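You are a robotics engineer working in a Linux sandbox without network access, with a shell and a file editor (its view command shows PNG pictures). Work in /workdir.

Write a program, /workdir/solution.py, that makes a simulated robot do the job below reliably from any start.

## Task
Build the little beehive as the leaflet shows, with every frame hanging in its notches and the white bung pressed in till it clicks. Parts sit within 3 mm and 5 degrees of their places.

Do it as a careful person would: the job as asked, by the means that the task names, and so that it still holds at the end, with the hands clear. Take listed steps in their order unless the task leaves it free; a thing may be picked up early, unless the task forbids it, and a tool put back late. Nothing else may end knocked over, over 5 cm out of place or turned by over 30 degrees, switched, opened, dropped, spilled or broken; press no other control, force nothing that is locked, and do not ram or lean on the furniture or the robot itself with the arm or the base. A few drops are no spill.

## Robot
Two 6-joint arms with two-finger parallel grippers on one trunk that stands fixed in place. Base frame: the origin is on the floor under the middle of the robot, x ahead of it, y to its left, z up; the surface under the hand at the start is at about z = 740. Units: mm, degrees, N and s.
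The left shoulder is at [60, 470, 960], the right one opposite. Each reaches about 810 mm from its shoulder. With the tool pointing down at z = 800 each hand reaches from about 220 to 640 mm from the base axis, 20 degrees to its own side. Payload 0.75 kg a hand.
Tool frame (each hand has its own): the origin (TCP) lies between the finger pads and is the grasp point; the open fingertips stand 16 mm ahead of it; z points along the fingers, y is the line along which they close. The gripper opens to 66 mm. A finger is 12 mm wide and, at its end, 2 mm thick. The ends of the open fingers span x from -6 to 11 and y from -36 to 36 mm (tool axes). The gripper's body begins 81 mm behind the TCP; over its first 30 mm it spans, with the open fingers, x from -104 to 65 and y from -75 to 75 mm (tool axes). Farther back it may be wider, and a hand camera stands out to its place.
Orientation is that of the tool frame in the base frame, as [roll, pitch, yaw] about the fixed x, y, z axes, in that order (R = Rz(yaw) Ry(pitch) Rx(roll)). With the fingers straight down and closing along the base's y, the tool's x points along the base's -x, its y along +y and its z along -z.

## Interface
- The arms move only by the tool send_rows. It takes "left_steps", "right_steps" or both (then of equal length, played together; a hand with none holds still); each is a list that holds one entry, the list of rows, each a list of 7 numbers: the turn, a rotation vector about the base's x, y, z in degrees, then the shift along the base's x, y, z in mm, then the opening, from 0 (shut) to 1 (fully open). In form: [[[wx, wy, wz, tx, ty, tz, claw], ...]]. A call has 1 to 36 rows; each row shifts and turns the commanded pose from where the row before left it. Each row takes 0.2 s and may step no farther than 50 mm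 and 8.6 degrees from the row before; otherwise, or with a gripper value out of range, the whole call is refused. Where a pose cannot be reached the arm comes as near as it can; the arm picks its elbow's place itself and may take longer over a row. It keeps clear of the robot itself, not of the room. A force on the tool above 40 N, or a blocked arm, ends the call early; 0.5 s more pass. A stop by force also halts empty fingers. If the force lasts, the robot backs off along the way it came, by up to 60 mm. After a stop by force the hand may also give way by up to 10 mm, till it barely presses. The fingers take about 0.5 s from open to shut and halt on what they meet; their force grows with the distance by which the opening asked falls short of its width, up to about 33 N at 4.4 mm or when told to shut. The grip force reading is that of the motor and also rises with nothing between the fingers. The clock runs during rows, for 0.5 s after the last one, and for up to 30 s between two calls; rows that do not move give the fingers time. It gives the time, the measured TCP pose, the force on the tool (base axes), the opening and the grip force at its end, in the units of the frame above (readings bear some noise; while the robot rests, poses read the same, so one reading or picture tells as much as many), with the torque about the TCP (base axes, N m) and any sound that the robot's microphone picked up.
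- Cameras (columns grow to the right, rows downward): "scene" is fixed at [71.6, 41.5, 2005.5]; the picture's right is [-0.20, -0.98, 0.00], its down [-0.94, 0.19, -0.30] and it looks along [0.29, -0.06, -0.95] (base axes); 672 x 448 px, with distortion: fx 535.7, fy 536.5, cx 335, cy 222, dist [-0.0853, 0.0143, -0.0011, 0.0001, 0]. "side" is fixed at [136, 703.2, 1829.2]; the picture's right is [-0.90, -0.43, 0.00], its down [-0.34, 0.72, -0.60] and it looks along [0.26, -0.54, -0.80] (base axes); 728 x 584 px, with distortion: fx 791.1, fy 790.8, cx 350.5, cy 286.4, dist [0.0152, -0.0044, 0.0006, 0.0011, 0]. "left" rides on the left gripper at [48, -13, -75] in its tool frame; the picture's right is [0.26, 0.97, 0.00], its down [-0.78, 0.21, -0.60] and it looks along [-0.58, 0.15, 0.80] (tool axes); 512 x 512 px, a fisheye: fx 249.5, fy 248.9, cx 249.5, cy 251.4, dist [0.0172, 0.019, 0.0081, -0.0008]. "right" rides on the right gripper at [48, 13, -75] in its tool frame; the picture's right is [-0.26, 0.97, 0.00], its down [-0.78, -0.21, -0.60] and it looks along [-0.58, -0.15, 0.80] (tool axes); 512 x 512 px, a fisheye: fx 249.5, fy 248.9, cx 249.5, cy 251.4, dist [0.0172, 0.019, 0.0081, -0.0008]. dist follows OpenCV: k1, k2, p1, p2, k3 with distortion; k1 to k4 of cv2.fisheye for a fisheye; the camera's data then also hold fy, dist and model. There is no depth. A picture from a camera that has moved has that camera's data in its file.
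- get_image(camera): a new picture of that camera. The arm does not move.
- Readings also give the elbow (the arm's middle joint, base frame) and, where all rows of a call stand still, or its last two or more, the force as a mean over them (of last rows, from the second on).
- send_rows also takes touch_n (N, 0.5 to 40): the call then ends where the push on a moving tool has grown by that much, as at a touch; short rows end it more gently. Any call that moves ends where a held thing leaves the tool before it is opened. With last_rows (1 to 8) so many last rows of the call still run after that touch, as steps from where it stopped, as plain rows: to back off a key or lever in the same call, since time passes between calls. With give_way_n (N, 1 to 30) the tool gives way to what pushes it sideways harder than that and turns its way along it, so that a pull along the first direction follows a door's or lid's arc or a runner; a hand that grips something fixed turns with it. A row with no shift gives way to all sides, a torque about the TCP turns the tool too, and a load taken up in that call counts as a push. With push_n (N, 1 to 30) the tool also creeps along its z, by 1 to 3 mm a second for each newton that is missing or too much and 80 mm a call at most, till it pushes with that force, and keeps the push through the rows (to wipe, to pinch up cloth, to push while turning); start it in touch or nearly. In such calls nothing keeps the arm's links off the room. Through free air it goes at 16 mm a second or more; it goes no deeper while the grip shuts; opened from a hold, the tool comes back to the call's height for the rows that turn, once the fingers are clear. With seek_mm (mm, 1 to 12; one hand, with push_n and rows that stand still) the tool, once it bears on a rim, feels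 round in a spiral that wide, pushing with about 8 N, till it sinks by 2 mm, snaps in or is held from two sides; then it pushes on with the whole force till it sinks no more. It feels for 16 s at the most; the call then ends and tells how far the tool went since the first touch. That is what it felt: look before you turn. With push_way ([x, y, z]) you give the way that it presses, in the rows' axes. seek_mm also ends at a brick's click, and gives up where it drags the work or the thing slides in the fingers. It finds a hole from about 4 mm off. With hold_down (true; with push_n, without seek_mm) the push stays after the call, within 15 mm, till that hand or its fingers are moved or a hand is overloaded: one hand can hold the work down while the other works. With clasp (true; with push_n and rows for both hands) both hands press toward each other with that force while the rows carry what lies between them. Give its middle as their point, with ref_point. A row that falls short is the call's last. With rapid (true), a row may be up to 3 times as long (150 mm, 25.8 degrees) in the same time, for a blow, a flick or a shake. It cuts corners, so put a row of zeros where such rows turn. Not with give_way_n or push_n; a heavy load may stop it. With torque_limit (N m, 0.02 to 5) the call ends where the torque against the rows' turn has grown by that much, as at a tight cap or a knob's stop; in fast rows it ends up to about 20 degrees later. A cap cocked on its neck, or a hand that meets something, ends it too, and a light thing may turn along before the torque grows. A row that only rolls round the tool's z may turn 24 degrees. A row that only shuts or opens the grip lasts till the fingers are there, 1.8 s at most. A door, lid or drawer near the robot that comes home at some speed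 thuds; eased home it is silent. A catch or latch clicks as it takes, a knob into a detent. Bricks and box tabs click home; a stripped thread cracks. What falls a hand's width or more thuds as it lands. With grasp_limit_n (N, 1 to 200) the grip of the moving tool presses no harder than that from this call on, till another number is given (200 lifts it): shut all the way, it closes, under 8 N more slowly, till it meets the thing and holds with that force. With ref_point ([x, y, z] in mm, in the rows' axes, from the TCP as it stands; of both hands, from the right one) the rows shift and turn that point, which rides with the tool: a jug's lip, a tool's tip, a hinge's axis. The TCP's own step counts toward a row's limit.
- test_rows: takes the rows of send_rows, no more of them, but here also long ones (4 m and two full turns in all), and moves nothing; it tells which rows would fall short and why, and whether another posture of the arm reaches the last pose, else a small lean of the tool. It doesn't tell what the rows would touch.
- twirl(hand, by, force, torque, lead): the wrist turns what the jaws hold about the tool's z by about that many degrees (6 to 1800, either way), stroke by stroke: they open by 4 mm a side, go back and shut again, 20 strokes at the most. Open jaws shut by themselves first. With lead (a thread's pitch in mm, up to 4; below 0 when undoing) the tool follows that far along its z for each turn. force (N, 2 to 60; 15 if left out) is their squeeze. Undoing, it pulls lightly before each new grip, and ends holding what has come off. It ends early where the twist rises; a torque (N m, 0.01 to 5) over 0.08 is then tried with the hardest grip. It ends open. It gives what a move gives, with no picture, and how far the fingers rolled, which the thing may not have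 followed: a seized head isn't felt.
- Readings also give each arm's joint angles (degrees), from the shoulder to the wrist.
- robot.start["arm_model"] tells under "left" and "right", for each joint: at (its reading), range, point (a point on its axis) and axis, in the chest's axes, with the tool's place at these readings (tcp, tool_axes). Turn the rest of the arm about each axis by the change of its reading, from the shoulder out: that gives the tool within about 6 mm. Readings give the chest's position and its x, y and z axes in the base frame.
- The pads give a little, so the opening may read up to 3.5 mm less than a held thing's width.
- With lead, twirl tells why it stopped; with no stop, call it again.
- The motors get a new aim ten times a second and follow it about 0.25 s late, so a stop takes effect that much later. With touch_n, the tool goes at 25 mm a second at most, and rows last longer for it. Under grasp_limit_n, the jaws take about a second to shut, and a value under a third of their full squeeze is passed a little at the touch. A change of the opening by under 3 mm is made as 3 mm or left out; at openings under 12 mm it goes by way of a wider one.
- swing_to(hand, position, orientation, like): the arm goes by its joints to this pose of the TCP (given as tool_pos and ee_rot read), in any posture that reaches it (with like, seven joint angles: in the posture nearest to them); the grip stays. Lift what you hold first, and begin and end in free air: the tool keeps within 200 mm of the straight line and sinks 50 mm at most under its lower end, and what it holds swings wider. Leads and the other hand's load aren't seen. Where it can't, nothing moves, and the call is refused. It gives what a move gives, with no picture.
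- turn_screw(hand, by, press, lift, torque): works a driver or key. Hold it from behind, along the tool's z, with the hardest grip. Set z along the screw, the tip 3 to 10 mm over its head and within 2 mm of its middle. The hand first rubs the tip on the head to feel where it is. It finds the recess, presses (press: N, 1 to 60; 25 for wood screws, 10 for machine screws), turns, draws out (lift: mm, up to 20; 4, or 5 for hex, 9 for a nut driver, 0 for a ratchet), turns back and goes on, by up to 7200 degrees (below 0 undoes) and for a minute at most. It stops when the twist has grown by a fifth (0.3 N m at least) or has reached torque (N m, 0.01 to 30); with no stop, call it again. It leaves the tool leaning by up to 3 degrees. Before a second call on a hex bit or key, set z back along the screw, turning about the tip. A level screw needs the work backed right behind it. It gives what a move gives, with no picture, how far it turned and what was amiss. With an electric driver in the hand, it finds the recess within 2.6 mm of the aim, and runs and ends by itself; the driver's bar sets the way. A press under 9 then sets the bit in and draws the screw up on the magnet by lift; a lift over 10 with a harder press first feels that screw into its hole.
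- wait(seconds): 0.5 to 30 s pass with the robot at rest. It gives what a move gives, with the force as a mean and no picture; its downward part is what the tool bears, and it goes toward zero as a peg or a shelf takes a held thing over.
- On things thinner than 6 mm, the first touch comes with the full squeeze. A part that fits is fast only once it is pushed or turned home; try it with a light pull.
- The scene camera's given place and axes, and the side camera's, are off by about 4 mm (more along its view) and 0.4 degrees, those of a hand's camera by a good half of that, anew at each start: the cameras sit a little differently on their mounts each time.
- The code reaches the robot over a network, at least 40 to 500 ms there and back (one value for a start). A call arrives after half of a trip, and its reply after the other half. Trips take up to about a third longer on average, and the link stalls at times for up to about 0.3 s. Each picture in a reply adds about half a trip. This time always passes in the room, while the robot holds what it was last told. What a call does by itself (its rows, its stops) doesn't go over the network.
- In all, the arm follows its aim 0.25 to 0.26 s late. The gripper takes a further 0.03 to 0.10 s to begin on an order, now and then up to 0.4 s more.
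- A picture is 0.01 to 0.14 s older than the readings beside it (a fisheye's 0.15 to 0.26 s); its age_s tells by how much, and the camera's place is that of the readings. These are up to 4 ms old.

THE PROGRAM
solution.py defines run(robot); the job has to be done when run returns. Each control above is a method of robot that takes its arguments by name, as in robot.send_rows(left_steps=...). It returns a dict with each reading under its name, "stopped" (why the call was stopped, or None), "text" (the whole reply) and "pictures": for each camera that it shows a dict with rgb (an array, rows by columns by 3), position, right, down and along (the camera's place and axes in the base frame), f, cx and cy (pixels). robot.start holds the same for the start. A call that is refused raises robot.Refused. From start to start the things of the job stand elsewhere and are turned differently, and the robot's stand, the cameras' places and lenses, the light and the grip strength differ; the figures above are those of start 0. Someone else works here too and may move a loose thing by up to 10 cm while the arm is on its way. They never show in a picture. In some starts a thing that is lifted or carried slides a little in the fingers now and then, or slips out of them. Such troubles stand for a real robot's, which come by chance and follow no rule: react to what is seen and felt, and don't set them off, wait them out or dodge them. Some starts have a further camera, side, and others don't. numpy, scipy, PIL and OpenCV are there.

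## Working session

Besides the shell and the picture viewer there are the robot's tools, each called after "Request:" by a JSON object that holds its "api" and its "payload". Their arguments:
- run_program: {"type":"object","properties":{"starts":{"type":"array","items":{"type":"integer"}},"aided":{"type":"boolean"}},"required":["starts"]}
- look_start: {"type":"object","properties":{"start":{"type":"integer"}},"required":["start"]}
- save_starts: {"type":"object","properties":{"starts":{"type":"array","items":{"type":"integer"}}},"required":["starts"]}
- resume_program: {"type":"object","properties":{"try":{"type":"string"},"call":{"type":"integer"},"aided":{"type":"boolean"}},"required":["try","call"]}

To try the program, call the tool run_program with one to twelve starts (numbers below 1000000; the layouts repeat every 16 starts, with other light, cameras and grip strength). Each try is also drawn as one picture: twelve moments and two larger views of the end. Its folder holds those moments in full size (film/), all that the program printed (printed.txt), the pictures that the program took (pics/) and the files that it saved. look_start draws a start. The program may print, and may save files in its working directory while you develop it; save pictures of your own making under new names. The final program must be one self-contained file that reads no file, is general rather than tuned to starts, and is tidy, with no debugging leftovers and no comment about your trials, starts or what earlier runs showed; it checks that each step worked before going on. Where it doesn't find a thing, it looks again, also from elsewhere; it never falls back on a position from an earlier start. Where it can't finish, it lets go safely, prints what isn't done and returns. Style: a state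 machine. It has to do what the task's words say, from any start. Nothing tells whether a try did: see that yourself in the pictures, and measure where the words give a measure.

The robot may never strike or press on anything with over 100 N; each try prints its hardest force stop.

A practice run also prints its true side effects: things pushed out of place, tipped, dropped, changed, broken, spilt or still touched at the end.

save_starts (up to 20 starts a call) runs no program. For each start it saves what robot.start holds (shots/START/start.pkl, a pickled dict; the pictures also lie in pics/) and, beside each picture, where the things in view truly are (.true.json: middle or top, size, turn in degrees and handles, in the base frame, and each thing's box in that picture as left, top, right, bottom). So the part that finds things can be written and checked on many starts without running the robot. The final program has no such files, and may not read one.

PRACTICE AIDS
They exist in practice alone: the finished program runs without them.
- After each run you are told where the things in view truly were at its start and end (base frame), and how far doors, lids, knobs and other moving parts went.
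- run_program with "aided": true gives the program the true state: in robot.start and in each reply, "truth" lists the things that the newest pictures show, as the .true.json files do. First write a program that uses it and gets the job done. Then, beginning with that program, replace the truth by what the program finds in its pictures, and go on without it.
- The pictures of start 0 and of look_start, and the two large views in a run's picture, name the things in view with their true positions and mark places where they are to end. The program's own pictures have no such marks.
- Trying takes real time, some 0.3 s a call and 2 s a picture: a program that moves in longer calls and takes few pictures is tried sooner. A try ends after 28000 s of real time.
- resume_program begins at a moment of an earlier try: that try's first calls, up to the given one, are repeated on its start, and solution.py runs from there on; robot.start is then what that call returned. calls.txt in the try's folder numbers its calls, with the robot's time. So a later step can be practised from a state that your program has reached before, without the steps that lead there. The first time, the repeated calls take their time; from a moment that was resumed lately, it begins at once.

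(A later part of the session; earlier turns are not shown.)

```bash
cd /workdir/src; cat k_job.py; cat ../dev/tail.py; cat ../dev/build.sh; cat ../dev/resume.txt
```

```text
# ---------------------------------------------------------------------------------------------------- the job

class Job(Hands):
    """The state machine. Each state is a method that returns the next one."""
    PATIENCE = 12

    def __init__(self, robot):
        super().__init__(robot)
        self.fitted, self.failures, self.setbacks = {}, collections.Counter(), 0
        self.resume, self.carries, self.presses = self.survey, 0, 0
        self.routes = self.part = self.way = self.seat = self.base = self.home = self.eyes = None

    def run(self):
        state = self.survey
        while state:
            dev_state(self, state)  # DEV
            try:
                state = state()
            except (Setback, self.robot.Refused) as trouble:
                print('Setback:', trouble)
                dev_trouble(self, trouble)  # DEV
                self.setbacks += self.PATIENCE // 2 if isinstance(trouble, Lost) else 1
                state = self.recover if self.setbacks < 2 * self.PATIENCE else None
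        missing = [seat.kind for seat in LEAFLET if seat not in self.fitted]
        print('Not fitted: ' + ', '.join(missing) if missing else 'The hive is built.')

    # ------------------------------------------------------------------------------------------------ deciding

    def survey(self):
        """Finds everything from above."""
        for arm in self.arms:
            if not arm.camera.checked:
                picture = Picture(self.robot.start['pictures'][arm.side], arm.camera)
                arm.camera.checked = Sighting(picture, [arm.tool]).match_fingers(self.rng)
            arm.swing(arm.parked)
        for name in self.fixed_cameras:
            picture = self.picture(name)
            if name == 'scene':
                self.table = table_outline(picture)
            self.find(picture, [root for root in self.roots() if not root.found])
        return self.calibrate

    def calibrate(self):
        """Learns from near views how far the arms are from their readings, and confirms each thing."""
        unsure = [root for root in self.roots() if root.kind != 'leaflet']
        for arm in self.arms:
            marks, views = [root for root in self.roots() if root.found and root.kind not in ('leaflet', 'bung')], 0
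            for mark in sorted(marks, key=lambda root: (root is not self.hive) * apart(root.pose, arm.shoulder.pose)[0]):
                if views < 2:
                    self.inspect(arm, mark)
                    views += arm.calibrated
                    unsure = [root for root in unsure if not views or root.shown < 60 or self.agreement(root) < 0.65]
            if not arm.calibrated:
                raise Lost(f"the {arm.side} hand's camera doesn't recognise the kit")
            self.review()
        for root in sorted(unsure, key=lambda root: (not root.found, root.pose[1, 3])):
            if root.shown < 60 or self.agreement(root) < 0.65:
                self.locate(root)
        return self.choose

    def review(self):
        """Finds again whatever is no longer where it was."""
        if self.doubtful:
            self.park_both()
        picture = self.picture('scene')
        for root in self.roots():
            root.loosen(0.5 * ON_TABLE)
        self.match(picture)
        dev_match(self, picture)  # DEV
        gone = [root for root in self.roots()
                if root in self.doubtful or root.shown and self.agreement(root) < 0.3 and root.kind != 'leaflet']
        if gone:
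            self.doubtful += [root for root in self.find(picture, gone, SHIFTED) if root not in self.doubtful]
        while self.doubtful and all(arm.calibrated for arm in self.arms):
            self.locate(self.doubtful[-1])
            self.doubtful.pop()

    def steps_ahead(self):
        """The open seats in the leaflet's order, each with the handiest part that is left for it."""
        steps, taken = [], []
        for seat in LEAFLET[len(self.fitted):]:
            parts = [body for body in self.bodies if body.kind == seat.kind and body not in (*self.fitted.values(), *taken)]
            taken.append(min(parts, key=lambda part: (part.root is not self.hive, part.local[1, 3], -part.local[0, 3])
                             if part.kind == 'side wall' else (part.root is not self.hive, -part.local[0, 3])))
            steps.append(Step(self.arms, seat, taken[-1], self.obstacles(self.hive, *taken), self.failures))
        return steps

    def table_map(self, *without):
        return TableMap(placed(self.besides(*without)), self.table)

    def choose(self):
        """Plans where the hive must stand for each part, and picks what to do first."""
        self.resume = self.choose
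        if len(self.fitted) == len(LEAFLET) or self.setbacks >= self.PATIENCE:
            return self.finish
        self.review()
        steps, stand = self.steps_ahead(), stand_of(self.hive.pose)
        self.part = steps[0].part
        if steps[0].too_far:
            return self.draw_near
        total, self.routes = HiveRoutes(self.table_map(self.hive), stand).plan(steps)
        small = [root for root in self.roots() if root.kind in ('feeder', 'bung')]
        if small and total > 6:
            cheaper, routes = HiveRoutes(self.table_map(self.hive, *small), stand).plan(steps)
            if cheaper + 5 < total:
                self.routes = routes
                for self.part in small:
                    if len(routes[0]) > 1 and TableMap(placed([self.part]), WHOLE_AREA).room(routes[0], HiveRoutes.HALF).min() < 6:
                        return self.set_aside
        dev_plan(self, total, steps)  # DEV
        if len(self.routes[0]) > 1:
            return self.slide_hive
        self.part, self.seat, self.base, self.way = steps[0].part, steps[0].seat, self.hive, steps[0].best(self.hive.pose)[1]
        if self.way is None:
            raise Lost(f'no hand can bring the {self.part.kind} to its place')
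        return self.take

    # ------------------------------------------------------------------------------------------------ making room

    def slide_hive(self):
        self.setbacks += 0.5
        route = self.routes[0]
        route[1:-1] = (route[:-2] + 2 * route[1:-1] + route[2:]) / 4
        self.slide(self.hive, grips_of('floor'), np.array([hive_at(stand) for stand in route]))
        return self.choose

    def draw_near(self):
        """Hooks a part that is too far away to be lifted, and draws it toward the arm."""
        part = self.part
        if part.parent:
            raise Lost(f'no hand reaches the {part.kind}')
        self.setbacks += 0.5
        toward = unit((self.nearest_arm(part.pose[:3, 3]).shoulder.pose - part.pose)[:2, 3])
        path = np.array([at(*distance * toward) @ part.pose for distance in range(0, 111, 10)])
        room = self.table_map(part).room(np.c_[path[:, :2, 3], np.full(len(path), yaw_of(part.pose))], part.shape.bounds[1, :2])
        self.slide(part, hooks_of(part.kind), path[:max(np.r_[room < min(room[0], 8), True].argmax(), 3)])
        return self.choose

    def set_aside(self):
        """Picks a handy spot, off all the hive's routes, for a small part that is in their way."""
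        part, obstacles = self.part, self.obstacles(self.part)
        swept = [(self.hive.shape, hive_at(stand)) for stand in np.vstack(self.routes)]
        spots = np.array(list(itertools.product(range(230, 760, 15), range(-600, 500, 15), range(0, 360, 30))), float)
        room = TableMap(placed(self.besides(part)) + swept, self.table).room(spots, part.shape.bounds[1, :2])
        roomiest = np.argsort(self.rng.random(len(room)) * 5 - np.minimum(room, 45))[:1500]
        places, room = np.array([at(x, y, TABLE_Z, yaw) for x, y, yaw in spots[roomiest]]), room[roomiest]
        options = []
        for arm in self.arms:
            efforts = {grip: effort(arm.posture(places @ grip.tool)) for grip in grips_of(part.kind)}
            unhandy = 2 * np.minimum(list(efforts.values()), 2).mean(0) + (30 / np.clip(room, 1, 60)) ** 2
            for grip, (cost, _) in picks_of(arm, part, obstacles).items():
                costs = grip.cost + cost + self.failures[arm, grip] + efforts[grip] + unhandy
                options += [Way(arm, grip, 0, places[i], 0, costs[i]) for i in np.argsort(costs)[:30] if costs[i] < 30]
        for self.way in sorted(options, key=lambda way: way.cost):
            if self.way.grip.room(self.way.place, obstacles, 16) > 5:
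                self.seat, self.base = Seat(part.kind, self.way.place, [0], [in_air(20, 3)]), None
                return self.take
        raise Lost(f'there is no room to set the {part.kind} aside')

    # ------------------------------------------------------------------------------------------------ fitting a part

    def take(self):
        arm, grip, part = self.way.arm, self.way.grip, self.part
        self.failures[arm, grip] += 1
        self.reach_for(arm, part, grip, self.way.lean)
        self.shut_on(arm, part, grip)
        if part.parent is not self.hive:
            self.home = part.parent, flat(part.local, part.local[2, 3])
        part.root.loosen(ON_TABLE)
        skew = inverse(arm.tool.pose @ PAD) @ part.pose @ turned(x=self.way.lean) @ grip.tool @ PAD
        squared = pose(skew[:3, 3] * (1, 0, 1), turn_of(skew) * (0, 1, 0))
        part.put(arm.tool, PAD @ squared @ inverse(grip.tool @ PAD), (0.05,) * 6)
        part.loosen((0, 0.3, 0, 0.5, 0, 0.5), grip.tool @ PAD)
        arm.load, arm.clicks, self.resume, self.carries, self.presses = part, 0, self.carry, 0, 0
        self.watch([arm], part, 2)
        arm.guide(part.local, part.pose @ at(z=22))
        return self.carry

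    def holds(self):
        return self.way.arm.width > max(self.way.grip.width - 5, 0.5)

    def is_push_fit(self):
        return self.part.kind == 'bung' and self.base is self.hive

    def base_pose(self):
        """The pose of what the seat belongs to, shifted by the play of the parts that guide into it."""
        guides = [(part.local @ inverse(seat.poses[0]), seat) for seat, part in self.fitted.items() if seat.kind == self.seat.guide]
        if not guides:
            return self.base.pose if self.base else np.eye(4)
        spots = np.array([self.seat.poses[0][:3, 3] + (0, seat.poses[0][1, 3], 0) for _, seat in guides])
        shifts = np.array([apply(T, spot) for (T, _), spot in zip(guides, spots)]) - spots
        yaw = -np.degrees(shifts[:, 0] @ spots[:, 1] / (spots[:, 1] @ spots[:, 1] + 1e-9))
        return self.base.pose @ at(*(spots + shifts).mean(0)[:2], 0, yaw) @ at(*-spots.mean(0)[:2])

    def stations(self):
        """The way down for the part as it now lies in the hand, as far as the gripper has room."""
        arm, part, seat = self.way.arm, self.part, self.seat
        grip, base = Grip(inverse(part.local), self.way.grip.width), self.base_pose()
        slides = np.linspace(self.way.slide, max(seat.slide, self.way.slide), 5)
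        slide = next((z for z in slides if grip.room(base @ at(z=z) @ self.way.place, self.obstacles(part), 4) > 0), slides[-1])
        if self.is_push_fit():
            slide = 4.5
        return min((seat.stations(self.way.place, slide, side) for side in (1, -1)),
                   key=lambda stations: max(strain(arm.posture(base @ T @ grip.tool)) for _, T in stations))

    def carry(self):
        """Brings the part over its place, and the other hand's camera beside it."""
        arm, part = self.way.arm, self.part
        if not self.holds():
            raise Setback(f'the {part.kind} has slipped out')
        self.carries += 1
        if self.carries > 2 and self.base is self.hive:
            return self.put_back
        self.watch([arm], part, 2)
        tools = [self.base_pose() @ T @ inverse(part.local) for _, T in self.stations()]
        self.travel(arm, arm.within_reach(at(z=10) @ tools[0]))
        height, nearest = WATCHING.get(part.kind, (POST_TOP, 150)) if self.base is self.hive else (50, 180)
        spot = np.r_[(self.base_pose() @ self.way.place)[:2, 3], TABLE_Z + height]
        side = -self.hive.pose[:2, 0] if part.kind == 'gate' else (self.carries > 1) * self.rng.normal(size=2)
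        self.eyes = self.post_watcher(arm, spot, tools, side, nearest)
        arm.tool.loosen(2 * arm.WOBBLE)
        self.hive.loosen(ON_TABLE)
        saved = self.belief.save()
        self.watch(self.eyes, part, 3)
        if self.base and self.base.shown > 50 and not self.sees(self.base):
            self.belief.restore(saved)
            for name in (self.eyes[0].side, *self.fixed_cameras):
                if self.find(self.picture(name), [self.base], SHIFTED):
                    break
            raise Setback(f'the {self.base.kind} is not where it was')
        return self.insert

    def insert(self):
        """Lowers the part from station to station; where it snags, it is lifted and lowered anew."""
        for attempt in range(4):
            nudge = at(*self.rng.uniform(-0.8, 0.8, 2) * (attempt + self.carries > 2))
            if all(self.steer(self.eyes, lambda: self.base_pose() @ nudge @ T, station) for station, T in self.stations()):
                if self.is_push_fit():
                    self.way.arm.push(self.part.local, self.base_pose() @ self.way.place)
                return self.release
        raise Setback(f'the {self.part.kind} does not go in')

    def put_back(self):
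        """Heads for where the part came from, so that it can be taken anew."""
        self.base, place = self.home
        depth = self.base.shape.bounds[1, 2] - apply(place, self.part.shape.bounds[0])[2] if self.base else 0
        self.seat = Seat(self.part.kind, place, [0], [in_air(depth + 16, 2), in_air(depth + 5, 0.8)])
        self.way = self.way._replace(place=place, slide=1)
        return self.carry

    def release(self):
        self.way.arm.load, self.resume = None, self.check
        self.part.hand_to(self.base)
        place = inverse(self.base.pose) @ self.base_pose() @ self.way.place if self.base else self.way.place
        try:
            self.let_go(self.way.arm)
        finally:
            self.part.put(self.base, place, play_of(self.part) if self.base else 2 * ON_TABLE)
        return self.check

    def press(self):
        """Presses the bung home and flat with the shut fingertips."""
        arm, bung = self.way.arm, self.part
        self.presses += 1
        self.post(arm, arm.within_reach(at(z=HOVER) @ self.hive.pose @ self.way.place @ self.way.grip.tool))
        self.look([arm])
        top = pose(apply(bung.pose, (0, 0, bung.shape.bounds[1, 2])))
        tips = inverse(arm.tool.pose) @ pose(apply(arm.tool.pose, FINGERTIP + (4, 0, 0)))
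        arm.open_to(0)
        arm.guide(tips, at(z=12) @ top)
        arm.guide(tips, at(z=3) @ top)
        arm.push(tips, at(z=-2) @ top, least=23)
        arm.relax()
        arm.rise(45)
        bung.loosen((1, 1, 3, 2, 2, 0))
        return self.check

    def check(self):
        """Looks whether the part sits in its place now that the hand has left it."""
        part = self.part
        stuck = Doubt(part, 2.5 * play_of(part), [at(z=z) for z in (8, 18, 28, 38)]) if self.base else Doubt(part, 6 * ON_TABLE)
        self.hive.loosen(ON_TABLE)
        self.way.arm.open_to(FULL_OPENING)
        self.look(self.eyes, Doubt(self.hive, 4 * ON_TABLE), stuck)
        best = part.match
        for eye in self.arms:
            if best < GOOD_MATCH:
                self.inspect(eye, part, -part.pose[:2, 1] if part.kind == 'gate' else (0, 0), [stuck])
                best = max(best, part.match)
        if best < (POOR_MATCH + GOOD_MATCH) / 2:
            return self.seek
        distance, angle = apart(part.local, self.way.place)
        dev_check(self, part)  # DEV
        if self.is_push_fit() and distance < 8 and self.presses < (1 if self.way.arm.clicks else 3):
            return self.press
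        self.resume = self.choose
        if self.base is self.hive:
            clicked_in = self.is_push_fit() and self.way.arm.clicks
            if distance > (5 if clicked_in else 2.6) or angle > (7 if clicked_in else 4):
                raise Setback(f'the {part.kind} sits {distance:.1f} mm and {angle:.1f} degrees off')
            self.fitted[self.seat], self.setbacks = part, 0
            self.failures.clear()
        return self.choose

    # ------------------------------------------------------------------------------------------------ setbacks and end

    def recover(self):
        """Gets the hands into free air, and goes on from there."""
        for arm in self.arms:
            if arm.load:
                arm.open_to(0)
                if not self.holds():
                    arm.load.hand_to(None)
                    arm.load, self.resume = None, self.follow_fall
            if arm.load:
                arm.rise(max(TABLE_Z + 160 - apply(arm.load.pose, arm.load.shape.corners)[:, 2].min(), 5))
            elif not self.is_parked(arm):
                self.let_go(arm)
            if not arm.command_known:
                arm.swing(arm.joints.reading)
            arm.joints.loosen(ARM_DRIFT / 2)
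        return self.resume if self.setbacks < self.PATIENCE else self.finish

    def follow_fall(self):
        """A part that left the hand right over its stand or its seat has likely fallen into it."""
        for base, place in ((self.base, self.way.place), self.home):
            if base and norm((base.pose @ place - self.part.pose)[:2, 3]) < 20:
                self.part.put(base, place, play_of(self.part))
                self.base, self.way, self.eyes, self.resume = base, self.way._replace(place=place), [self.way.arm], self.check
                return self.check
        return self.seek

    def seek(self):
        """Searches the table for a part that has got away."""
        self.resume = self.seek
        self.part.put(None, flat(self.part.pose, TABLE_Z), 5 * ON_TABLE)
        self.locate(self.part)
        return self.choose

    def finish(self):
        """Sets down whatever is still held, and takes the hands clear."""
        for arm in self.arms:
            if arm.load:
                points = np.vstack([apply(arm.load.pose, skin(arm.load.kind)), apply(arm.tool.pose, hand_skin(round(arm.width)))])
                arm.rise(next(z for z in itertools.count(0, -2) if clearance(points + (0, 0, z), self.obstacles(arm.tool)) < 2))
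                arm.load.hand_to(None)
                self.let_go(arm)
        self.park_both()
        return None


def run(robot):
    Job(robot).run()

# ---- development aids
import pickle,time,os,traceback
LOG=open('log.txt','w');REC=[None]
np.set_printoptions(suppress=True,linewidth=200,precision=1,floatmode='fixed')
def log(*a): print('%d t%.0f'%(REC[0].n,REC[0].t),*[round(float(x),2) if isinstance(x,(float,np.floating)) else x for x in a],file=LOG,flush=True)
TRUE={'hive floor':('floor',(-20,0,69)),'notched side wall':('side wall',(0,0,50)),'end wall':('end wall',(0,0,50)),'entrance wall':('entrance wall',(0,-4,50)),'wax frame':('frame',(0,0,-42.5)),'queen excluder':('excluder',(0,0,-49)),'candy feeder':('feeder',(0,0,42)),'entrance gate':('gate',(0,-10,26)),'crown board':('crown board',(0,0,11)),'hive roof':('roof',(0,0,28)),'feed hole bung':('bung',(0,0,10)),'small parts block':('block',(0,0,13)),'slotted board':('rack',(0,0,10)),'frame cradle':('cradle',(0,0,51))}
class Rec:
    def __init__(s,robot):
        s.robot=robot;s.start=robot.start;s.Refused=robot.Refused;s.n=0;s.t=0;s.truth=robot.start.get('truth');s.f=open('rec.pkl','wb');pickle.dump(('start',{},robot.start),s.f);REC[0]=s
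    def __getattr__(s,name):
        def call(**kw):
            try: r=getattr(s.robot,name)(**kw)
            except s.Refused as e:
                log('REFUSED',name,e);pickle.dump((name,kw,str(e)),s.f);s.n+=1;raise
            s.n+=1;s.t=r.get('time',s.t);s.truth=r.get('truth',s.truth);pickle.dump((name,kw,r),s.f);s.f.flush()
            odd={k:v for k,v in r.items() if v and not k.startswith(('left_','right_','chest','left joints','right joints')) and k not in ('time','text','truth','pictures','stops so far')}
            if odd: log('   >>',odd)
            return r
        return call
def true_poses(kind):
    return [(at(*t['centre'],t['yaw'])@pose(-np.array(TRUE[t['name']][1])),t) for t in REC[0].truth or [] if TRUE.get(t['name'],[0])[0]==kind]
def dev_true(body):
    c=true_poses(body.kind);h=true_poses('floor')
    if not c or not h: return ''
    T,t=min(c,key=lambda v:norm((v[0]-body.pose)[:3,3]))
    if body.kind=='floor': return f"TRUE {t['centre']} {t['yaw']} tilt {t['tilt']}"
    m=TRUE[t['name']][1];return f"T-B {apply(inverse(h[0][0])@T,m)-apply(inverse(JOB[0].hive.pose)@body.pose,m)} tilt {t['tilt']}"
def tw(T): return np.r_[T[:3,3],turn_of(T)]
def dev_find(root,results):
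    c=true_poses(root.kind) or [(T@inverse(L),t) for k,L in STANDS.get(root.kind,[])[-1:] for T,t in true_poses(k)]
    if c and results:
        d=tw(inverse(c[0][0])@max(results,key=lambda r:r[0])[1]@rest_pose(root));d[5]=0 if root.kind=='bung' else wrap(2*d[5])/2 if root.kind in('roof','feeder','crown board') else d[5]
        if norm(d[:2])>28 or abs(d[5])>14:
            log('BADFIND',root.kind,[round(float(r[0]),2) for r in results],d)
    return results
def dev_match(bench,*pictures):
    log('  look',' '.join(f'{k}{v.match:.1f}' for p in pictures for k,v in bench.cameras.items() if v is p.camera).replace('0.','.'),' '.join(f'{b.kind[:3]}{b.match:.1f}'.replace('0.','.') for b in bench.besides() if b.shown))
class Pk(pickle.Pickler):
    def persistent_id(s,o):
        if isinstance(o,type) and o.__name__ in globals() and globals()[o.__name__] is o: return ('class',o.__name__)
        if isinstance(o,Shape): return ('shape',[k for k in MODELS if shape_of(k) is o][0])
        if isinstance(o,Seat) and o in LEAFLET: return ('seat',LEAFLET.index(o))
        if o is REC[0]: return ('robot',0)
def dev_snap(J,tag):
    f=f'{tag}{REC[0].n:04d}.pkl'
    if isinstance(REC[0],Rec) and not os.path.exists(f): Pk(open(f,'wb')).dump(J)
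STOP=[14];NTR=[0]
JOB=[0]
def dev_state(J,state):
    JOB[0]=J;dev_snap(J,state.__name__)
    w=J.way
    log('==',state.__name__,J.part and J.part.kind,f'{w.arm.side} grip {w.grip.tool[:3,3]} tilt {np.degrees(np.arccos(-w.grip.tool[2,2])):.0f} lean {w.lean} slide {w.slide} cost {w.cost:.1f}' if state.__name__=='take' else '')
def dev_trouble(J,t):
    log('TROUBLE',t);NTR[0]+=1
    if NTR[0]>=STOP[0]: raise RuntimeError('enough')
def dev_plan(J,total,steps): log('plan %.0f'%total,stand_of(J.hive.pose),' '.join('%s->(%.0f,%.0f,%.0f)'%(s.seat.kind[:3],*r[-1]) for s,r in zip(steps,J.routes) if len(r)>1))
def dev_steer(J,arm,goal):
    p=arm.load
    if p: log('  steer z%.0f'%(goal[2,3]-TABLE_Z-J.way.place[2,3]%TABLE_Z),'miss',tw(inverse(goal)@p.pose),'hand',tw(inverse(PAD)@p.local@J.way.grip.tool@PAD)[[0,2,4]],'Fz',arm.force[2],dev_true(p))
    else: log('  press',(arm.tool.pose@PAD-goal@PAD)[:3,3],arm.force,dev_true(J.part))
def dev_slide(J,arm,body,grip,goal): log('  slide miss',tw(inverse(goal)@body.pose)[[0,1,5]],'grip',tw(inverse(body.pose@pose((grip.tool@PAD)[:3,3]))@arm.tool.pose@inverse(grip.tool)@pose((grip.tool@PAD)[:3,3])),'w',arm.width,'F',arm.force,'agree',J.agreement(body))
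def dev_check(J,p): log('CHECK',p.kind,tw(inverse(J.way.place)@p.local),dev_true(p))
class Up(pickle.Unpickler):
    def persistent_load(s,p): return {'class':lambda n:globals()[n],'shape':shape_of,'seat':LEAFLET.__getitem__,'robot':lambda _:REC[0]}[p[0]](p[1])
def resumed(robot):
    import glob
    R=Rec(robot);t=robot.start.get('time',0)
    if not t and 'scene' in robot.start.get('pictures',{}) and 'left' in robot.start['pictures']: return Job(R)
    key=lambda r:[np.round(p['position'],0).tolist() for p in r.get('pictures',{}).values()]
    f=open('/workdir/dev/resume.txt').read().split()[0]
    J=Up(open('/workdir/runs/'+f+'.pkl','rb')).load();R.n=int(f[-4:]);state=getattr(J,f.split('/')[1][:-4])
    log('RESUMED',f);exec(open('/workdir/dev/resume.txt').read().partition('\n')[2])
    orig=Job.survey
    def survey(s): Job.survey=orig;return state
    Job.survey=survey
    return J
def run(robot):
    try: resumed(robot).run()
    except Exception: log(traceback.format_exc())
    log('END cpu',time.process_time())
#!/bin/bash
# build.sh [tail files...]   (no tail: clean build)
cd /workdir; cat src/?_*.py > dev/sol.py
if [ $# = 0 ]; then grep -v '# DEV$' dev/sol.py > solution.py; else cat dev/sol.py "$@" > solution.py; fi; python3 -m py_compile solution.py
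021_start135/insert0418
Job.choose=lambda s:None
```

```bash
cd /workdir/src; cat i_bench.py c_belief.py
```

```text
# ---------------------------------------------------------------------------------------------------- the workbench

# Things that stand on the table, the plainest to see first, with the parts that they hold at the outset.
STANDS = {
    'leaflet': [], 'roof': [],
    'rack': [('side wall', at(0, 0, 8)), ('side wall', at(0, 52, 8)), ('end wall', at(68, -52, 8)),
             ('entrance wall', at(-68, -52, 8))],
    'cradle': [('frame', at(x, 0, 110.3)) for x in (44, 0, -44, -88)] + [('excluder', at(88, 0, 110.3))],
    'crown board': [], 'feeder': [], 'floor': [], 'block': [('gate', at(-27.5, 0, 4))], 'bung': [],
}
ON_TABLE = np.array([1, 1, 0.03, 0.02, 0.02, 0.7])
IN_STAND = np.array([0.7, 0.7, 0.3, 1.0, 0.5, 0.4])
ABOVE_ALL = POST_TOP + 14      # a hand at this height clears things even where it doesn't know of them
ARM_DRIFT = np.array([0.3, 0.3, 0.4, 0.7, 0.7, 0.7])

# A frame may have moved by about this spread, round and along these axes, from where it was or from some guesses.
Doubt = collections.namedtuple('Doubt', 'frame spread guesses axes', defaults=((), np.eye(4)))

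# How far from where it was, and how much turned, a thing is searched for, and what a find must be worth.
Search = collections.namedtuple('Search', 'distance turn least')
ANYWHERE, ROUND_ABOUT, SHIFTED = Search(np.inf, 180, 1.8), Search(150, 180, 1.8), Search(140, 60, 2.6)


def rest_pose(body):
    return at(z=TABLE_Z + 2) @ turned(y=-60) if body.kind == 'leaflet' else at(z=TABLE_Z, yaw=yaw_of(body.pose))


class Bench:
    """The robot, what it believes about the table, and its ways of looking and of getting about."""

    def __init__(self, robot):
        self.robot, self.belief, self.rng = robot, Belief(), np.random.default_rng(0)
        trunk = Frame(self.belief, None, np.eye(4), (11, 7, 1, 0.01, 0.01, 0.3))
        self.arms = [Arm(robot, trunk, side) for side in SHOULDER]
        self.fixed_cameras = [name for name in ('scene', 'side') if name in robot.start['pictures']]
        self.cameras = {arm.side: arm.camera for arm in self.arms}
        for name in self.fixed_cameras:
            given = Picture.given_pose(robot.start['pictures'][name])
            self.cameras[name] = Camera(self.belief, None, given, (4, 4, 7, 0.35, 0.35, 0.35))
        self.bodies = []
        for kind, parts in STANDS.items():
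            stand = Body(self.belief, kind)
            self.bodies += [stand] + [Body(self.belief, part, stand, T, IN_STAND) for part, T in parts]
        self.hive = self.body('floor')
        self.table = table_outline(Picture(robot.start['pictures']['scene'], self.cameras['scene']))
        self.doubtful, self.hole_votes = [], 0

    def body(self, kind):
        return next(body for body in self.bodies if body.kind == kind)

    def other(self, arm):
        return self.arms[arm is self.arms[0]]

    def nearest_arm(self, spot):
        return min(self.arms, key=lambda arm: norm(arm.shoulder.pose[:3, 3] - spot))

    def roots(self):
        return [body for body in self.bodies if body.parent is None]

    def group(self, root):
        return [body for body in self.bodies if body.rides_on(root)]

    def besides(self, *roots):
        return [body for body in self.bodies if body.found and not any(map(body.rides_on, roots))]

    def obstacles(self, *roots):
        return placed(self.besides(*roots)) + [(shape_of(kind), np.eye(4)) for kind in ('table', 'trunk')]

    # ------------------------------------------------------------------------------------------------ looking

    def picture(self, name):
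        shot = self.robot.get_image(camera=name)['pictures'][name]
        for arm in self.arms:
            if arm.side == name:
                arm.read(Picture.given_pose(shot) @ inverse(CAMERA_MOUNT[name]))
        dev_snap(self, 'm')  # DEV
        return self.mask_hands(Picture(shot, self.cameras[name]))

    def mask_hands(self, picture):
        for arm in self.arms:
            if arm.camera is picture.camera:
                picture.reveal_beside(apply(inverse(arm.camera.pose), self.other(arm).spine()), 90)
                for side, cuts in itertools.product((-1, 1), zip(FINGER_CUTS[1:], FINGER_CUTS[2:])):
                    corners = [(x, side * (arm.width / 2 + y), z) for z, *spans in cuts for x in spans[:2] for y in spans[2:]]
                    picture.hide(apply(inverse(arm.camera.local), corners))
        return picture

    def match(self, *pictures):
        """Matches pictures one after the other; each body keeps its tally over all of them."""
        bodies, tallies = self.besides(), []
        standing = self.besides(self.body('leaflet'), *(arm.tool for arm in self.arms))
        for picture in pictures:
            Sighting(picture, bodies).match_bodies(self.rng)
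            self.orient_crown(picture)
            picture.camera.shown, picture.camera.match = shown(standing), agreement(standing)
            tallies.append([(body.shown, body.match) for body in bodies])
        for body, (counts, matches) in zip(bodies, np.transpose(tallies, (1, 2, 0))):
            body.shown, body.match = counts.sum(), counts @ matches / max(counts.sum(), 1)

    def orient_crown(self, picture):
        """The crown board's ends look alike but for the hole, so each picture votes on where that is."""
        crown, eye = self.body('crown board'), inverse(picture.camera.pose)
        if crown.parent or crown.match < GOOD_MATCH:
            return
        patch = np.array(list(itertools.product(np.arange(-14, 15, 2) + HOLE_X, range(-14, 15, 2), [5.8])))
        points = apply(eye @ crown.pose, np.vstack([patch, patch * (-1, 1, 1)]))
        if picture.shows(points).all() and (cast(unit(points), placed(self.besides(crown), eye))[0] > norm(points, axis=1)).all():
            logs = cv2.remap(picture.logs, np.float32(picture.project(points).reshape(2, -1, 2)), None, cv2.INTER_LINEAR)
            with_hole, without = norm(tones(logs).std(1) * (1, 3, 3), axis=1)
            self.hole_votes += np.log(with_hole / without) * picture.focal[0] / norm(points[0])
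            if self.hole_votes < 0:
                crown.put(None, crown.local @ turned(z=180), 4 * ON_TABLE)
            self.hole_votes = 0.8 * abs(self.hole_votes)

    def look(self, eyes, *doubts):
        """Matches new pictures of some hands' cameras. Where they don't agree, the doubts are tried one by one."""
        pictures = [self.picture(arm.side) for arm in eyes]
        for arm, picture in zip(eyes, pictures):
            if not arm.camera.checked and arm.width > FULL_OPENING - 0.5:
                arm.camera.checked = Sighting(picture, [arm.tool]).match_fingers(self.rng)
        before = self.belief.save()
        self.match(*pictures)
        tests = [(doubt, self.group(doubt.frame)) for doubt in doubts]
        drifts = [(Doubt(arm.joints, ARM_DRIFT, [np.eye(4)] * 3), [arm.camera]) for arm in eyes if arm.camera.match < GOOD_MATCH]
        for doubt, judged in sorted(drifts + tests, key=lambda test: test[0].frame.parent is not None):
            before = self.rematch(pictures, before, doubt, judged)
        for arm in eyes:
            arm.calibrated |= arm.camera.match > GOOD_MATCH and arm.camera.shown > 150
            if not arm.calibrated:
                self.belief.restore(before)
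        dev_match(self, *pictures)  # DEV
        return pictures[-1]

    def rematch(self, pictures, before, doubt, judged):
        """Matches pictures anew from each guess till the judged things agree. Gives the belief that led to the best."""
        best = agreement(judged), before, self.belief.save()
        for number, guess in enumerate([np.eye(4), *doubt.guesses]):
            if best[0] > GOOD_MATCH + 0.15 * (number == 0) or shown(judged) < 20:
                break
            self.belief.restore(before)
            doubt.frame.local = doubt.frame.local @ doubt.axes @ guess @ inverse(doubt.axes)
            doubt.frame.loosen(doubt.spread, doubt.axes)
            start = self.belief.save()
            self.match(*(pictures if number % 2 else pictures[::-1]))
            if agreement(judged) - (1 + 2 * bool(number)) / max(shown(judged), 1) > max(best[0] + 0.06, GOOD_MATCH - 0.05):
                best = agreement(judged), start, self.belief.save()
            self.belief.restore(best[2])
        return best[1]

    def agreement(self, root):
        return agreement(self.group(root))

    def sees(self, root):
        return any(agreement(bodies) > GOOD_MATCH + 2 / max(shown(bodies), 1) for bodies in ([root], self.group(root)))

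    def find(self, picture, roots, search=ANYWHERE):
        """Searches a picture for things that stand on the table, and gives those that it found."""
        finder, found = Finder(picture, self.table, self.rng), []
        finder.leave_out(self.besides(*roots))
        for root in roots:
            rest, group, saved, trials = rest_pose(root), self.group(root), self.belief.save(), []
            turn = 30 if root.kind == 'leaflet' else search.turn        # a leaflet faces its reader
            results = finder.find(placed(group, rest @ inverse(root.pose)), root.pose[:2, 3], search.distance, turn)
            results = dev_find(root, results)  # DEV
            for score, shift in results:
                root.put(None, shift @ rest, 4 * ON_TABLE)
                root.loosen(np.r_[np.ptp(root.shape.bounds, axis=0)[:2] / 25, 0, 0, 0, 0])
                Sighting(picture, group).match_bodies(self.rng)
                trials.append((score + 3 * self.agreement(root), root.local))
                self.belief.restore(saved)
            worth, place = max(trials, key=lambda trial: trial[0], default=(0, None))
            if worth > search.least:
                root.put(None, place, 4 * ON_TABLE)
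                finder.leave_out(group)
                found.append(root)
                for body in group:
                    body.found = True
        self.match(picture)
        dev_match(self, picture)  # DEV
        return found

    def locate(self, root):
        """Looks for a thing from ever more places, till a hand's camera has confirmed it."""
        def confirmed(side=(0, 0)):
            picture = self.inspect(self.nearest_arm(root.pose[:3, 3]), root, side)
            return self.sees(root) or self.find(picture, [root], ROUND_ABOUT) and self.sees(root)

        if root.found and confirmed():
            return
        for name in self.fixed_cameras:
            self.park_both()
            if self.find(self.picture(name), [root]) and (confirmed(unit(self.rng.normal(size=2))) or confirmed()):
                return
        for y, x in itertools.product((0, 250, -250, -500), (380, 600)):
            arm = self.nearest_arm((x, y, TABLE_Z))
            self.post(arm, self.view_of(arm, np.array([x, y, TABLE_Z + 100]), root))
            if self.find(self.look([arm]), [root]) and confirmed():
                return
        raise Lost(f'the {root.kind} is nowhere to be seen')

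    def confirm(self, arm, body, least=GOOD_MATCH - 0.05):
        """Makes sure, from where the hand is, that a thing is still in its place."""
        saved, before, root = self.belief.save(), body.pose, body.root
        doubts = [Doubt(root, 5 * ON_TABLE)]
        root.loosen(2 * ON_TABLE)
        if body is not root:
            body.loosen(0.5 * IN_STAND)
            doubts.append(Doubt(body, 4 * IN_STAND, [turned(x=-7.5), turned(x=7.5), at(-12), at(12)]))
        self.look([arm], *doubts)
        if max(self.agreement(root), body.match) < least or root.shown > 50 and root.match < least - 0.1:
            self.belief.restore(saved)
            self.doubtful.append(root)
            raise Setback(f'the {body.kind} is not where it was')
        distance, angle = apart(before, body.pose)
        if distance > 12 or angle > 6 and body.kind != 'bung':
            raise Setback(f'the {body.kind} has moved')

    def view_of(self, arm, spot, root, keep_from=(), side=(0, 0), nearest=150, lowest=ABOVE_ALL):
        """A tool pose from which the arm's camera sees a spot on a thing, if it can from a side (a level direction)."""
        toward = spot[:2] - arm.shoulder.pose[:2, 3]
        bearing = np.degrees(np.arctan2(toward[1], toward[0]))
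        views = []
        for swing, tilt, distance in itertools.product(range(-75, 76, 15), (15, 30, 42, 54), range(nearest, 450, 30)):
            T = at(yaw=bearing + swing) @ turned(y=180 - tilt)
            T[:3, 3] = spot - apply(T, CAMERA_MOUNT[arm.side][:3, 3] + distance * unit(np.array([-0.2, 0, 1])))
            askew = unit(T[:2, 2]) @ side
            views.append((distance / 100 + abs(tilt - 45) / 40 + askew + 0.5 * effort(arm.posture(T)), T))
        hands = [(shape_of('hand'), T) for T in (self.other(arm).tool.pose, *keep_from)]
        things, screens = self.obstacles(arm.tool), placed(self.besides(root, *(each.tool for each in self.arms)))
        sights, best = spot + np.array(list(itertools.product((-30, 0, 30), (-30, 0, 30), [0]))), (np.inf, None)
        for cost, T in sorted(views, key=lambda view: view[0]):
            if cost >= best[0]:
                break
            points, eye = apply(T, hand_skin(FULL_OPENING)), apply(T, CAMERA_MOUNT[arm.side][:3, 3])
            if points[:, 2].min() < TABLE_Z + lowest:
                continue
            depth = cast(unit(sights - eye), [(shape, pose(-eye) @ S) for shape, S in screens])[0]
            cost += 4 * np.mean(depth < norm(sights - eye, axis=1))
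            if cost < best[0] and clearance(points, things, 40) >= 40 and clearance(points, hands, 55) >= 55:
                best = cost, T
        if best[1] is None:
            raise Setback(f'the {arm.side} hand finds no place to look from')
        return best[1]

    # ------------------------------------------------------------------------------------------------ getting about

    def route(self, arm, goal, margin=22):
        """Postures that lift the hand and its load, cross over everything and come down on the goal; else None."""
        start, points = arm.tool.pose, hand_skin(round(max(arm.opening, arm.width)))
        if arm.load:
            points = np.vstack([points, apply(arm.load.local, skin(arm.load.kind, 20))])
        other = self.other(arm).tool
        things, hand = placed(self.besides(arm.tool, other)), [(shape_of('hand'), other.pose)] + placed(self.group(other))
        berth = clearance(apply(start, points), hand, margin + 18) - 5
        inward = unit((arm.shoulder.pose - start)[:2, 3])
        for retreat, height in itertools.product((0, 90), (ABOVE_ALL, 165, 205, 250, 135, 30)):
            A, B = (arm.within_reach(at(z=max(0, TABLE_Z + height - apply(T, points)[:, 2].min())) @ T) for T in (start, goal))
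            back = at(*retreat * inward) @ A
            for crossing in arm.crossings(back, B):
                up, down = arm.line(A, spacing=35), arm.line(goal, start=B, spacing=30)
                path = np.vstack([up, arm.line(back, start=A, spacing=35)[:-1], crossing[1:], down])
                path[:, 4] = np.minimum(path[:, 4], max(122, arm.joints.reading[4], path[-1, 4]))     # the load may tip
                if strain(path).max() < max(1.15, strain(path[0]) + 0.1) and abs(np.diff(path, axis=0)).max() < 25:
                    swept = np.array([apply(arm.pose_at(q), points) for q in path])
                    if (all(clearance(moment, things, margin) >= margin for moment in swept[len(up) - 1:-len(down)])
                            and all(clearance(moment, hand, berth) >= berth for moment in swept)):
                        return path
        return None

    def travel(self, arm, goal):
        other, path = self.other(arm), self.route(arm, goal)
        if path is None and not other.load and not self.is_parked(other):
            self.park(other)
        for margin in (22, 10):
            path = self.route(arm, goal, margin) if path is None else path
        if path is None:
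            raise Setback(f'the {arm.side} hand finds no free way')
        arm.follow(path)

    def is_parked(self, arm):
        return abs(arm.joints.reading - arm.parked).max() < 6

    def park(self, arm):
        if not self.is_parked(arm):
            for margin in (22, 10):
                path = self.route(arm, arm.pose_at(arm.parked), margin)
                if path is not None:
                    return arm.follow(path)
            raise Setback(f'the {arm.side} hand finds no free way out')

    def park_both(self):
        for arm in self.arms:
            self.park(arm)

    def post(self, arm, goal):
        arm.opening = FULL_OPENING
        self.travel(arm, goal)

    def inspect(self, arm, body, side=(0, 0), doubts=()):
        corners = np.vstack([apply(part.pose, part.shape.corners) for part in self.group(body)])
        self.post(arm, self.view_of(arm, (corners.min(0) + corners.max(0)) / 2, body.root, side=side))
        return self.look([arm], *doubts)


# ---------------------------------------------------------------------------------------------------- kinematics

SHOULDER = {'left': (60, 470, 960), 'right': (60, -470, 960)}
UPPER_ARM, FOREARM, HAND = np.hypot(60, 300), 300.0, 199.8
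ELBOW_SET = np.degrees(np.arctan2(60, 300))
JOINT_OFFSETS = ((0, 0, 0), (0, 0, 0), (60, 0, 300), (0, 0, FOREARM), (0, 0, 0), (0, 0, HAND))
JOINT_AXES = np.eye(3)[[2, 1, 1, 2, 1, 2]]
CAMERA_MOUNT = {'left': at(47.8, -13.4, -75.5, -104.83) @ turned(x=36.63) @ turned(z=180),
                'right': at(48.1, 12.6, -75.05, -75.17) @ turned(x=36.63) @ turned(z=180)}


def links(q):
    """The poses of an arm's six links, seen from its shoulder; the last one is the tool's."""
    return list(itertools.accumulate(map(pose, JOINT_OFFSETS, JOINT_AXES * np.asarray(q)[:, None]), np.matmul))


def joints_for(T):
    """Joint angles for tool poses seen from the shoulder; the arm is straight where one is too far."""
    x, y, z = np.moveaxis(T[..., :3, 3] - HAND * T[..., :3, 2], -1, 0)
    bend = np.arccos(np.clip((x * x + y * y + z * z - UPPER_ARM ** 2 - FOREARM ** 2) / (2 * UPPER_ARM * FOREARM), -1, 1))
    slope = np.arctan2(np.hypot(x, y), z) - np.arctan2(FOREARM * np.sin(bend), UPPER_ARM + FOREARM * np.cos(bend))
    waist = np.arctan2(y, x)
    c, s = np.cos(waist)[..., None], np.sin(waist)[..., None]
    outward, across, up = c * T[..., 0, :] + s * T[..., 1, :], c * T[..., 1, :] - s * T[..., 0, :], T[..., 2, :]
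    c, s = np.cos(slope + bend)[..., None], np.sin(slope + bend)[..., None]
    under, ahead = c * outward - s * up, s * outward + c * up
    q = (waist, slope, bend, np.arctan2(across[..., 2], under[..., 2]), np.arccos(np.clip(ahead[..., 2], -1, 1)),
         np.arctan2(ahead[..., 1], -ahead[..., 0]))
    return np.degrees(np.stack(q, -1)) + (0, -ELBOW_SET, ELBOW_SET, 0, 0, 0)


def strain(q):
    """How awkward postures are: 0 if easy, 1 at the edge of what the arm can be trusted with."""
    easy = np.array([(-100, -60, 60, -130, 35, -135), (100, 60, 135, 130, 108, 135)])
    edge = np.array([(-130, -85, 28, -166, 14, -166), (130, 68, 155, 166, 122, 166)])
    bent = np.maximum((q - easy[0]) / (edge[0] - easy[0]), (q - easy[1]) / (edge[1] - easy[1])).max(-1)
    waist, upper, lower = np.radians([q[..., 0], q[..., 1] + ELBOW_SET, q[..., 1] + q[..., 2]])
    wrist = UPPER_ARM * np.exp(1j * upper) + FOREARM * np.exp(1j * lower)
    off_trunk = np.hypot(np.maximum(wrist.imag * np.cos(waist) - 55, 0), np.maximum(wrist.real + 35, 0))
    return np.maximum(np.maximum(bent, (120 - off_trunk) / 35), 0)


# ---------------------------------------------------------------------------------------------------- belief

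class Belief:
    """A Kalman filter over small corrections, six numbers each, to a tree of frames."""

    def __init__(self):
        self.frames = []
        self.covariance = np.zeros((0, 0))

    def add(self, frame):
        self.frames.append(frame)
        self.covariance = np.pad(self.covariance, (0, 6))
        return slice(len(self.covariance) - 6, len(self.covariance))

    def correct(self, change):
        for frame in self.frames:
            frame.correct(change[frame.slot])

    def save(self):
        return self.covariance.copy(), [dict(vars(frame)) for frame in self.frames]

    def restore(self, saved):
        self.covariance = saved[0].copy()
        for frame, values in zip(self.frames, saved[1]):
            frame.__dict__ = dict(values)


class Frame:
    """A frame whose pose in its parent (or in the room) is known only so well."""

    def __init__(self, belief, parent, local, spread):
        self.belief, self.slot = belief, belief.add(self)
        self.put(parent, local, spread)

    @property
    def pose(self):
        return self.parent.pose @ self.local if self.parent else self.local

    def own_motion(self):
        return adjoint(self.pose)

    def motion(self):
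        """How the frame moves with each of the filter's numbers."""
        J = self.parent.motion() if self.parent else np.zeros((6, len(self.belief.covariance)))
        J[:, self.slot] += self.own_motion()
        return J

    def correct(self, change):
        self.local = self.local @ pose(change[:3], change[3:])

    def put(self, parent, local, spread):
        """Forgets where the frame was and places it anew."""
        self.parent, self.local = parent, local
        self.belief.covariance[self.slot] = self.belief.covariance[:, self.slot] = 0
        self.loosen(spread)

    def loosen(self, spread, axes=np.eye(4)):
        """Allows that the frame has moved by about so much, along and round axes that are given in its own."""
        modes = adjoint(axes) * spread
        self.belief.covariance[self.slot, self.slot] += modes @ modes.T

    def hand_to(self, parent):
        """Lets the frame ride with another parent from where it is now."""
        T, P = self.pose, self.belief.covariance
        rows = adjoint(inverse(T)) @ (self.motion() - (parent.motion() if parent else 0))
        P[self.slot] = rows @ P
        P[:, self.slot] = P @ rows.T
        self.parent, self.local = parent, inverse(parent.pose) @ T if parent else T

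    def rides_on(self, frame):
        return self is frame or self.parent is not None and self.parent.rides_on(frame)


class Joints(Frame):
    """The end of an arm; its six numbers are what the joints' readings are off by."""

    def __init__(self, belief, shoulder):
        self.reading, self.error = np.zeros(6), np.zeros(6)
        super().__init__(belief, shoulder, np.eye(4), (1, 1, 1, 3, 3, 4))

    def read(self, q):
        self.reading, self.local = q, links(q + self.error)[-1]

    def own_motion(self):
        chain = links(self.reading + self.error)
        return np.array([adjoint(self.parent.pose @ T)[:, 3:] @ axis for T, axis in zip(chain, JOINT_AXES)]).T

    def correct(self, change):
        self.error = self.error + change
        self.read(self.reading)


class Body(Frame):
    """A thing of the kit. Of its edge samples, the last picture should have shown so many, and this part did match."""

    def __init__(self, belief, kind, parent=None, local=None, spread=(0,) * 6):
        super().__init__(belief, parent, at(z=TABLE_Z) if local is None else local, spread)
        self.kind, self.shape = kind, shape_of(kind)
        self.found, self.shown, self.match = False, 0, 0

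    @property
    def root(self):
        return self.parent.root if isinstance(self.parent, Body) else self


def shown(bodies):
    return sum(body.shown for body in bodies)


def agreement(bodies):
    """What part of the edges of some bodies the last picture confirmed."""
    return sum(body.match * body.shown for body in bodies) / max(shown(bodies), 1)


def placed(bodies, T=np.eye(4)):
    return [(body.shape, T @ body.pose) for body in bodies]
```

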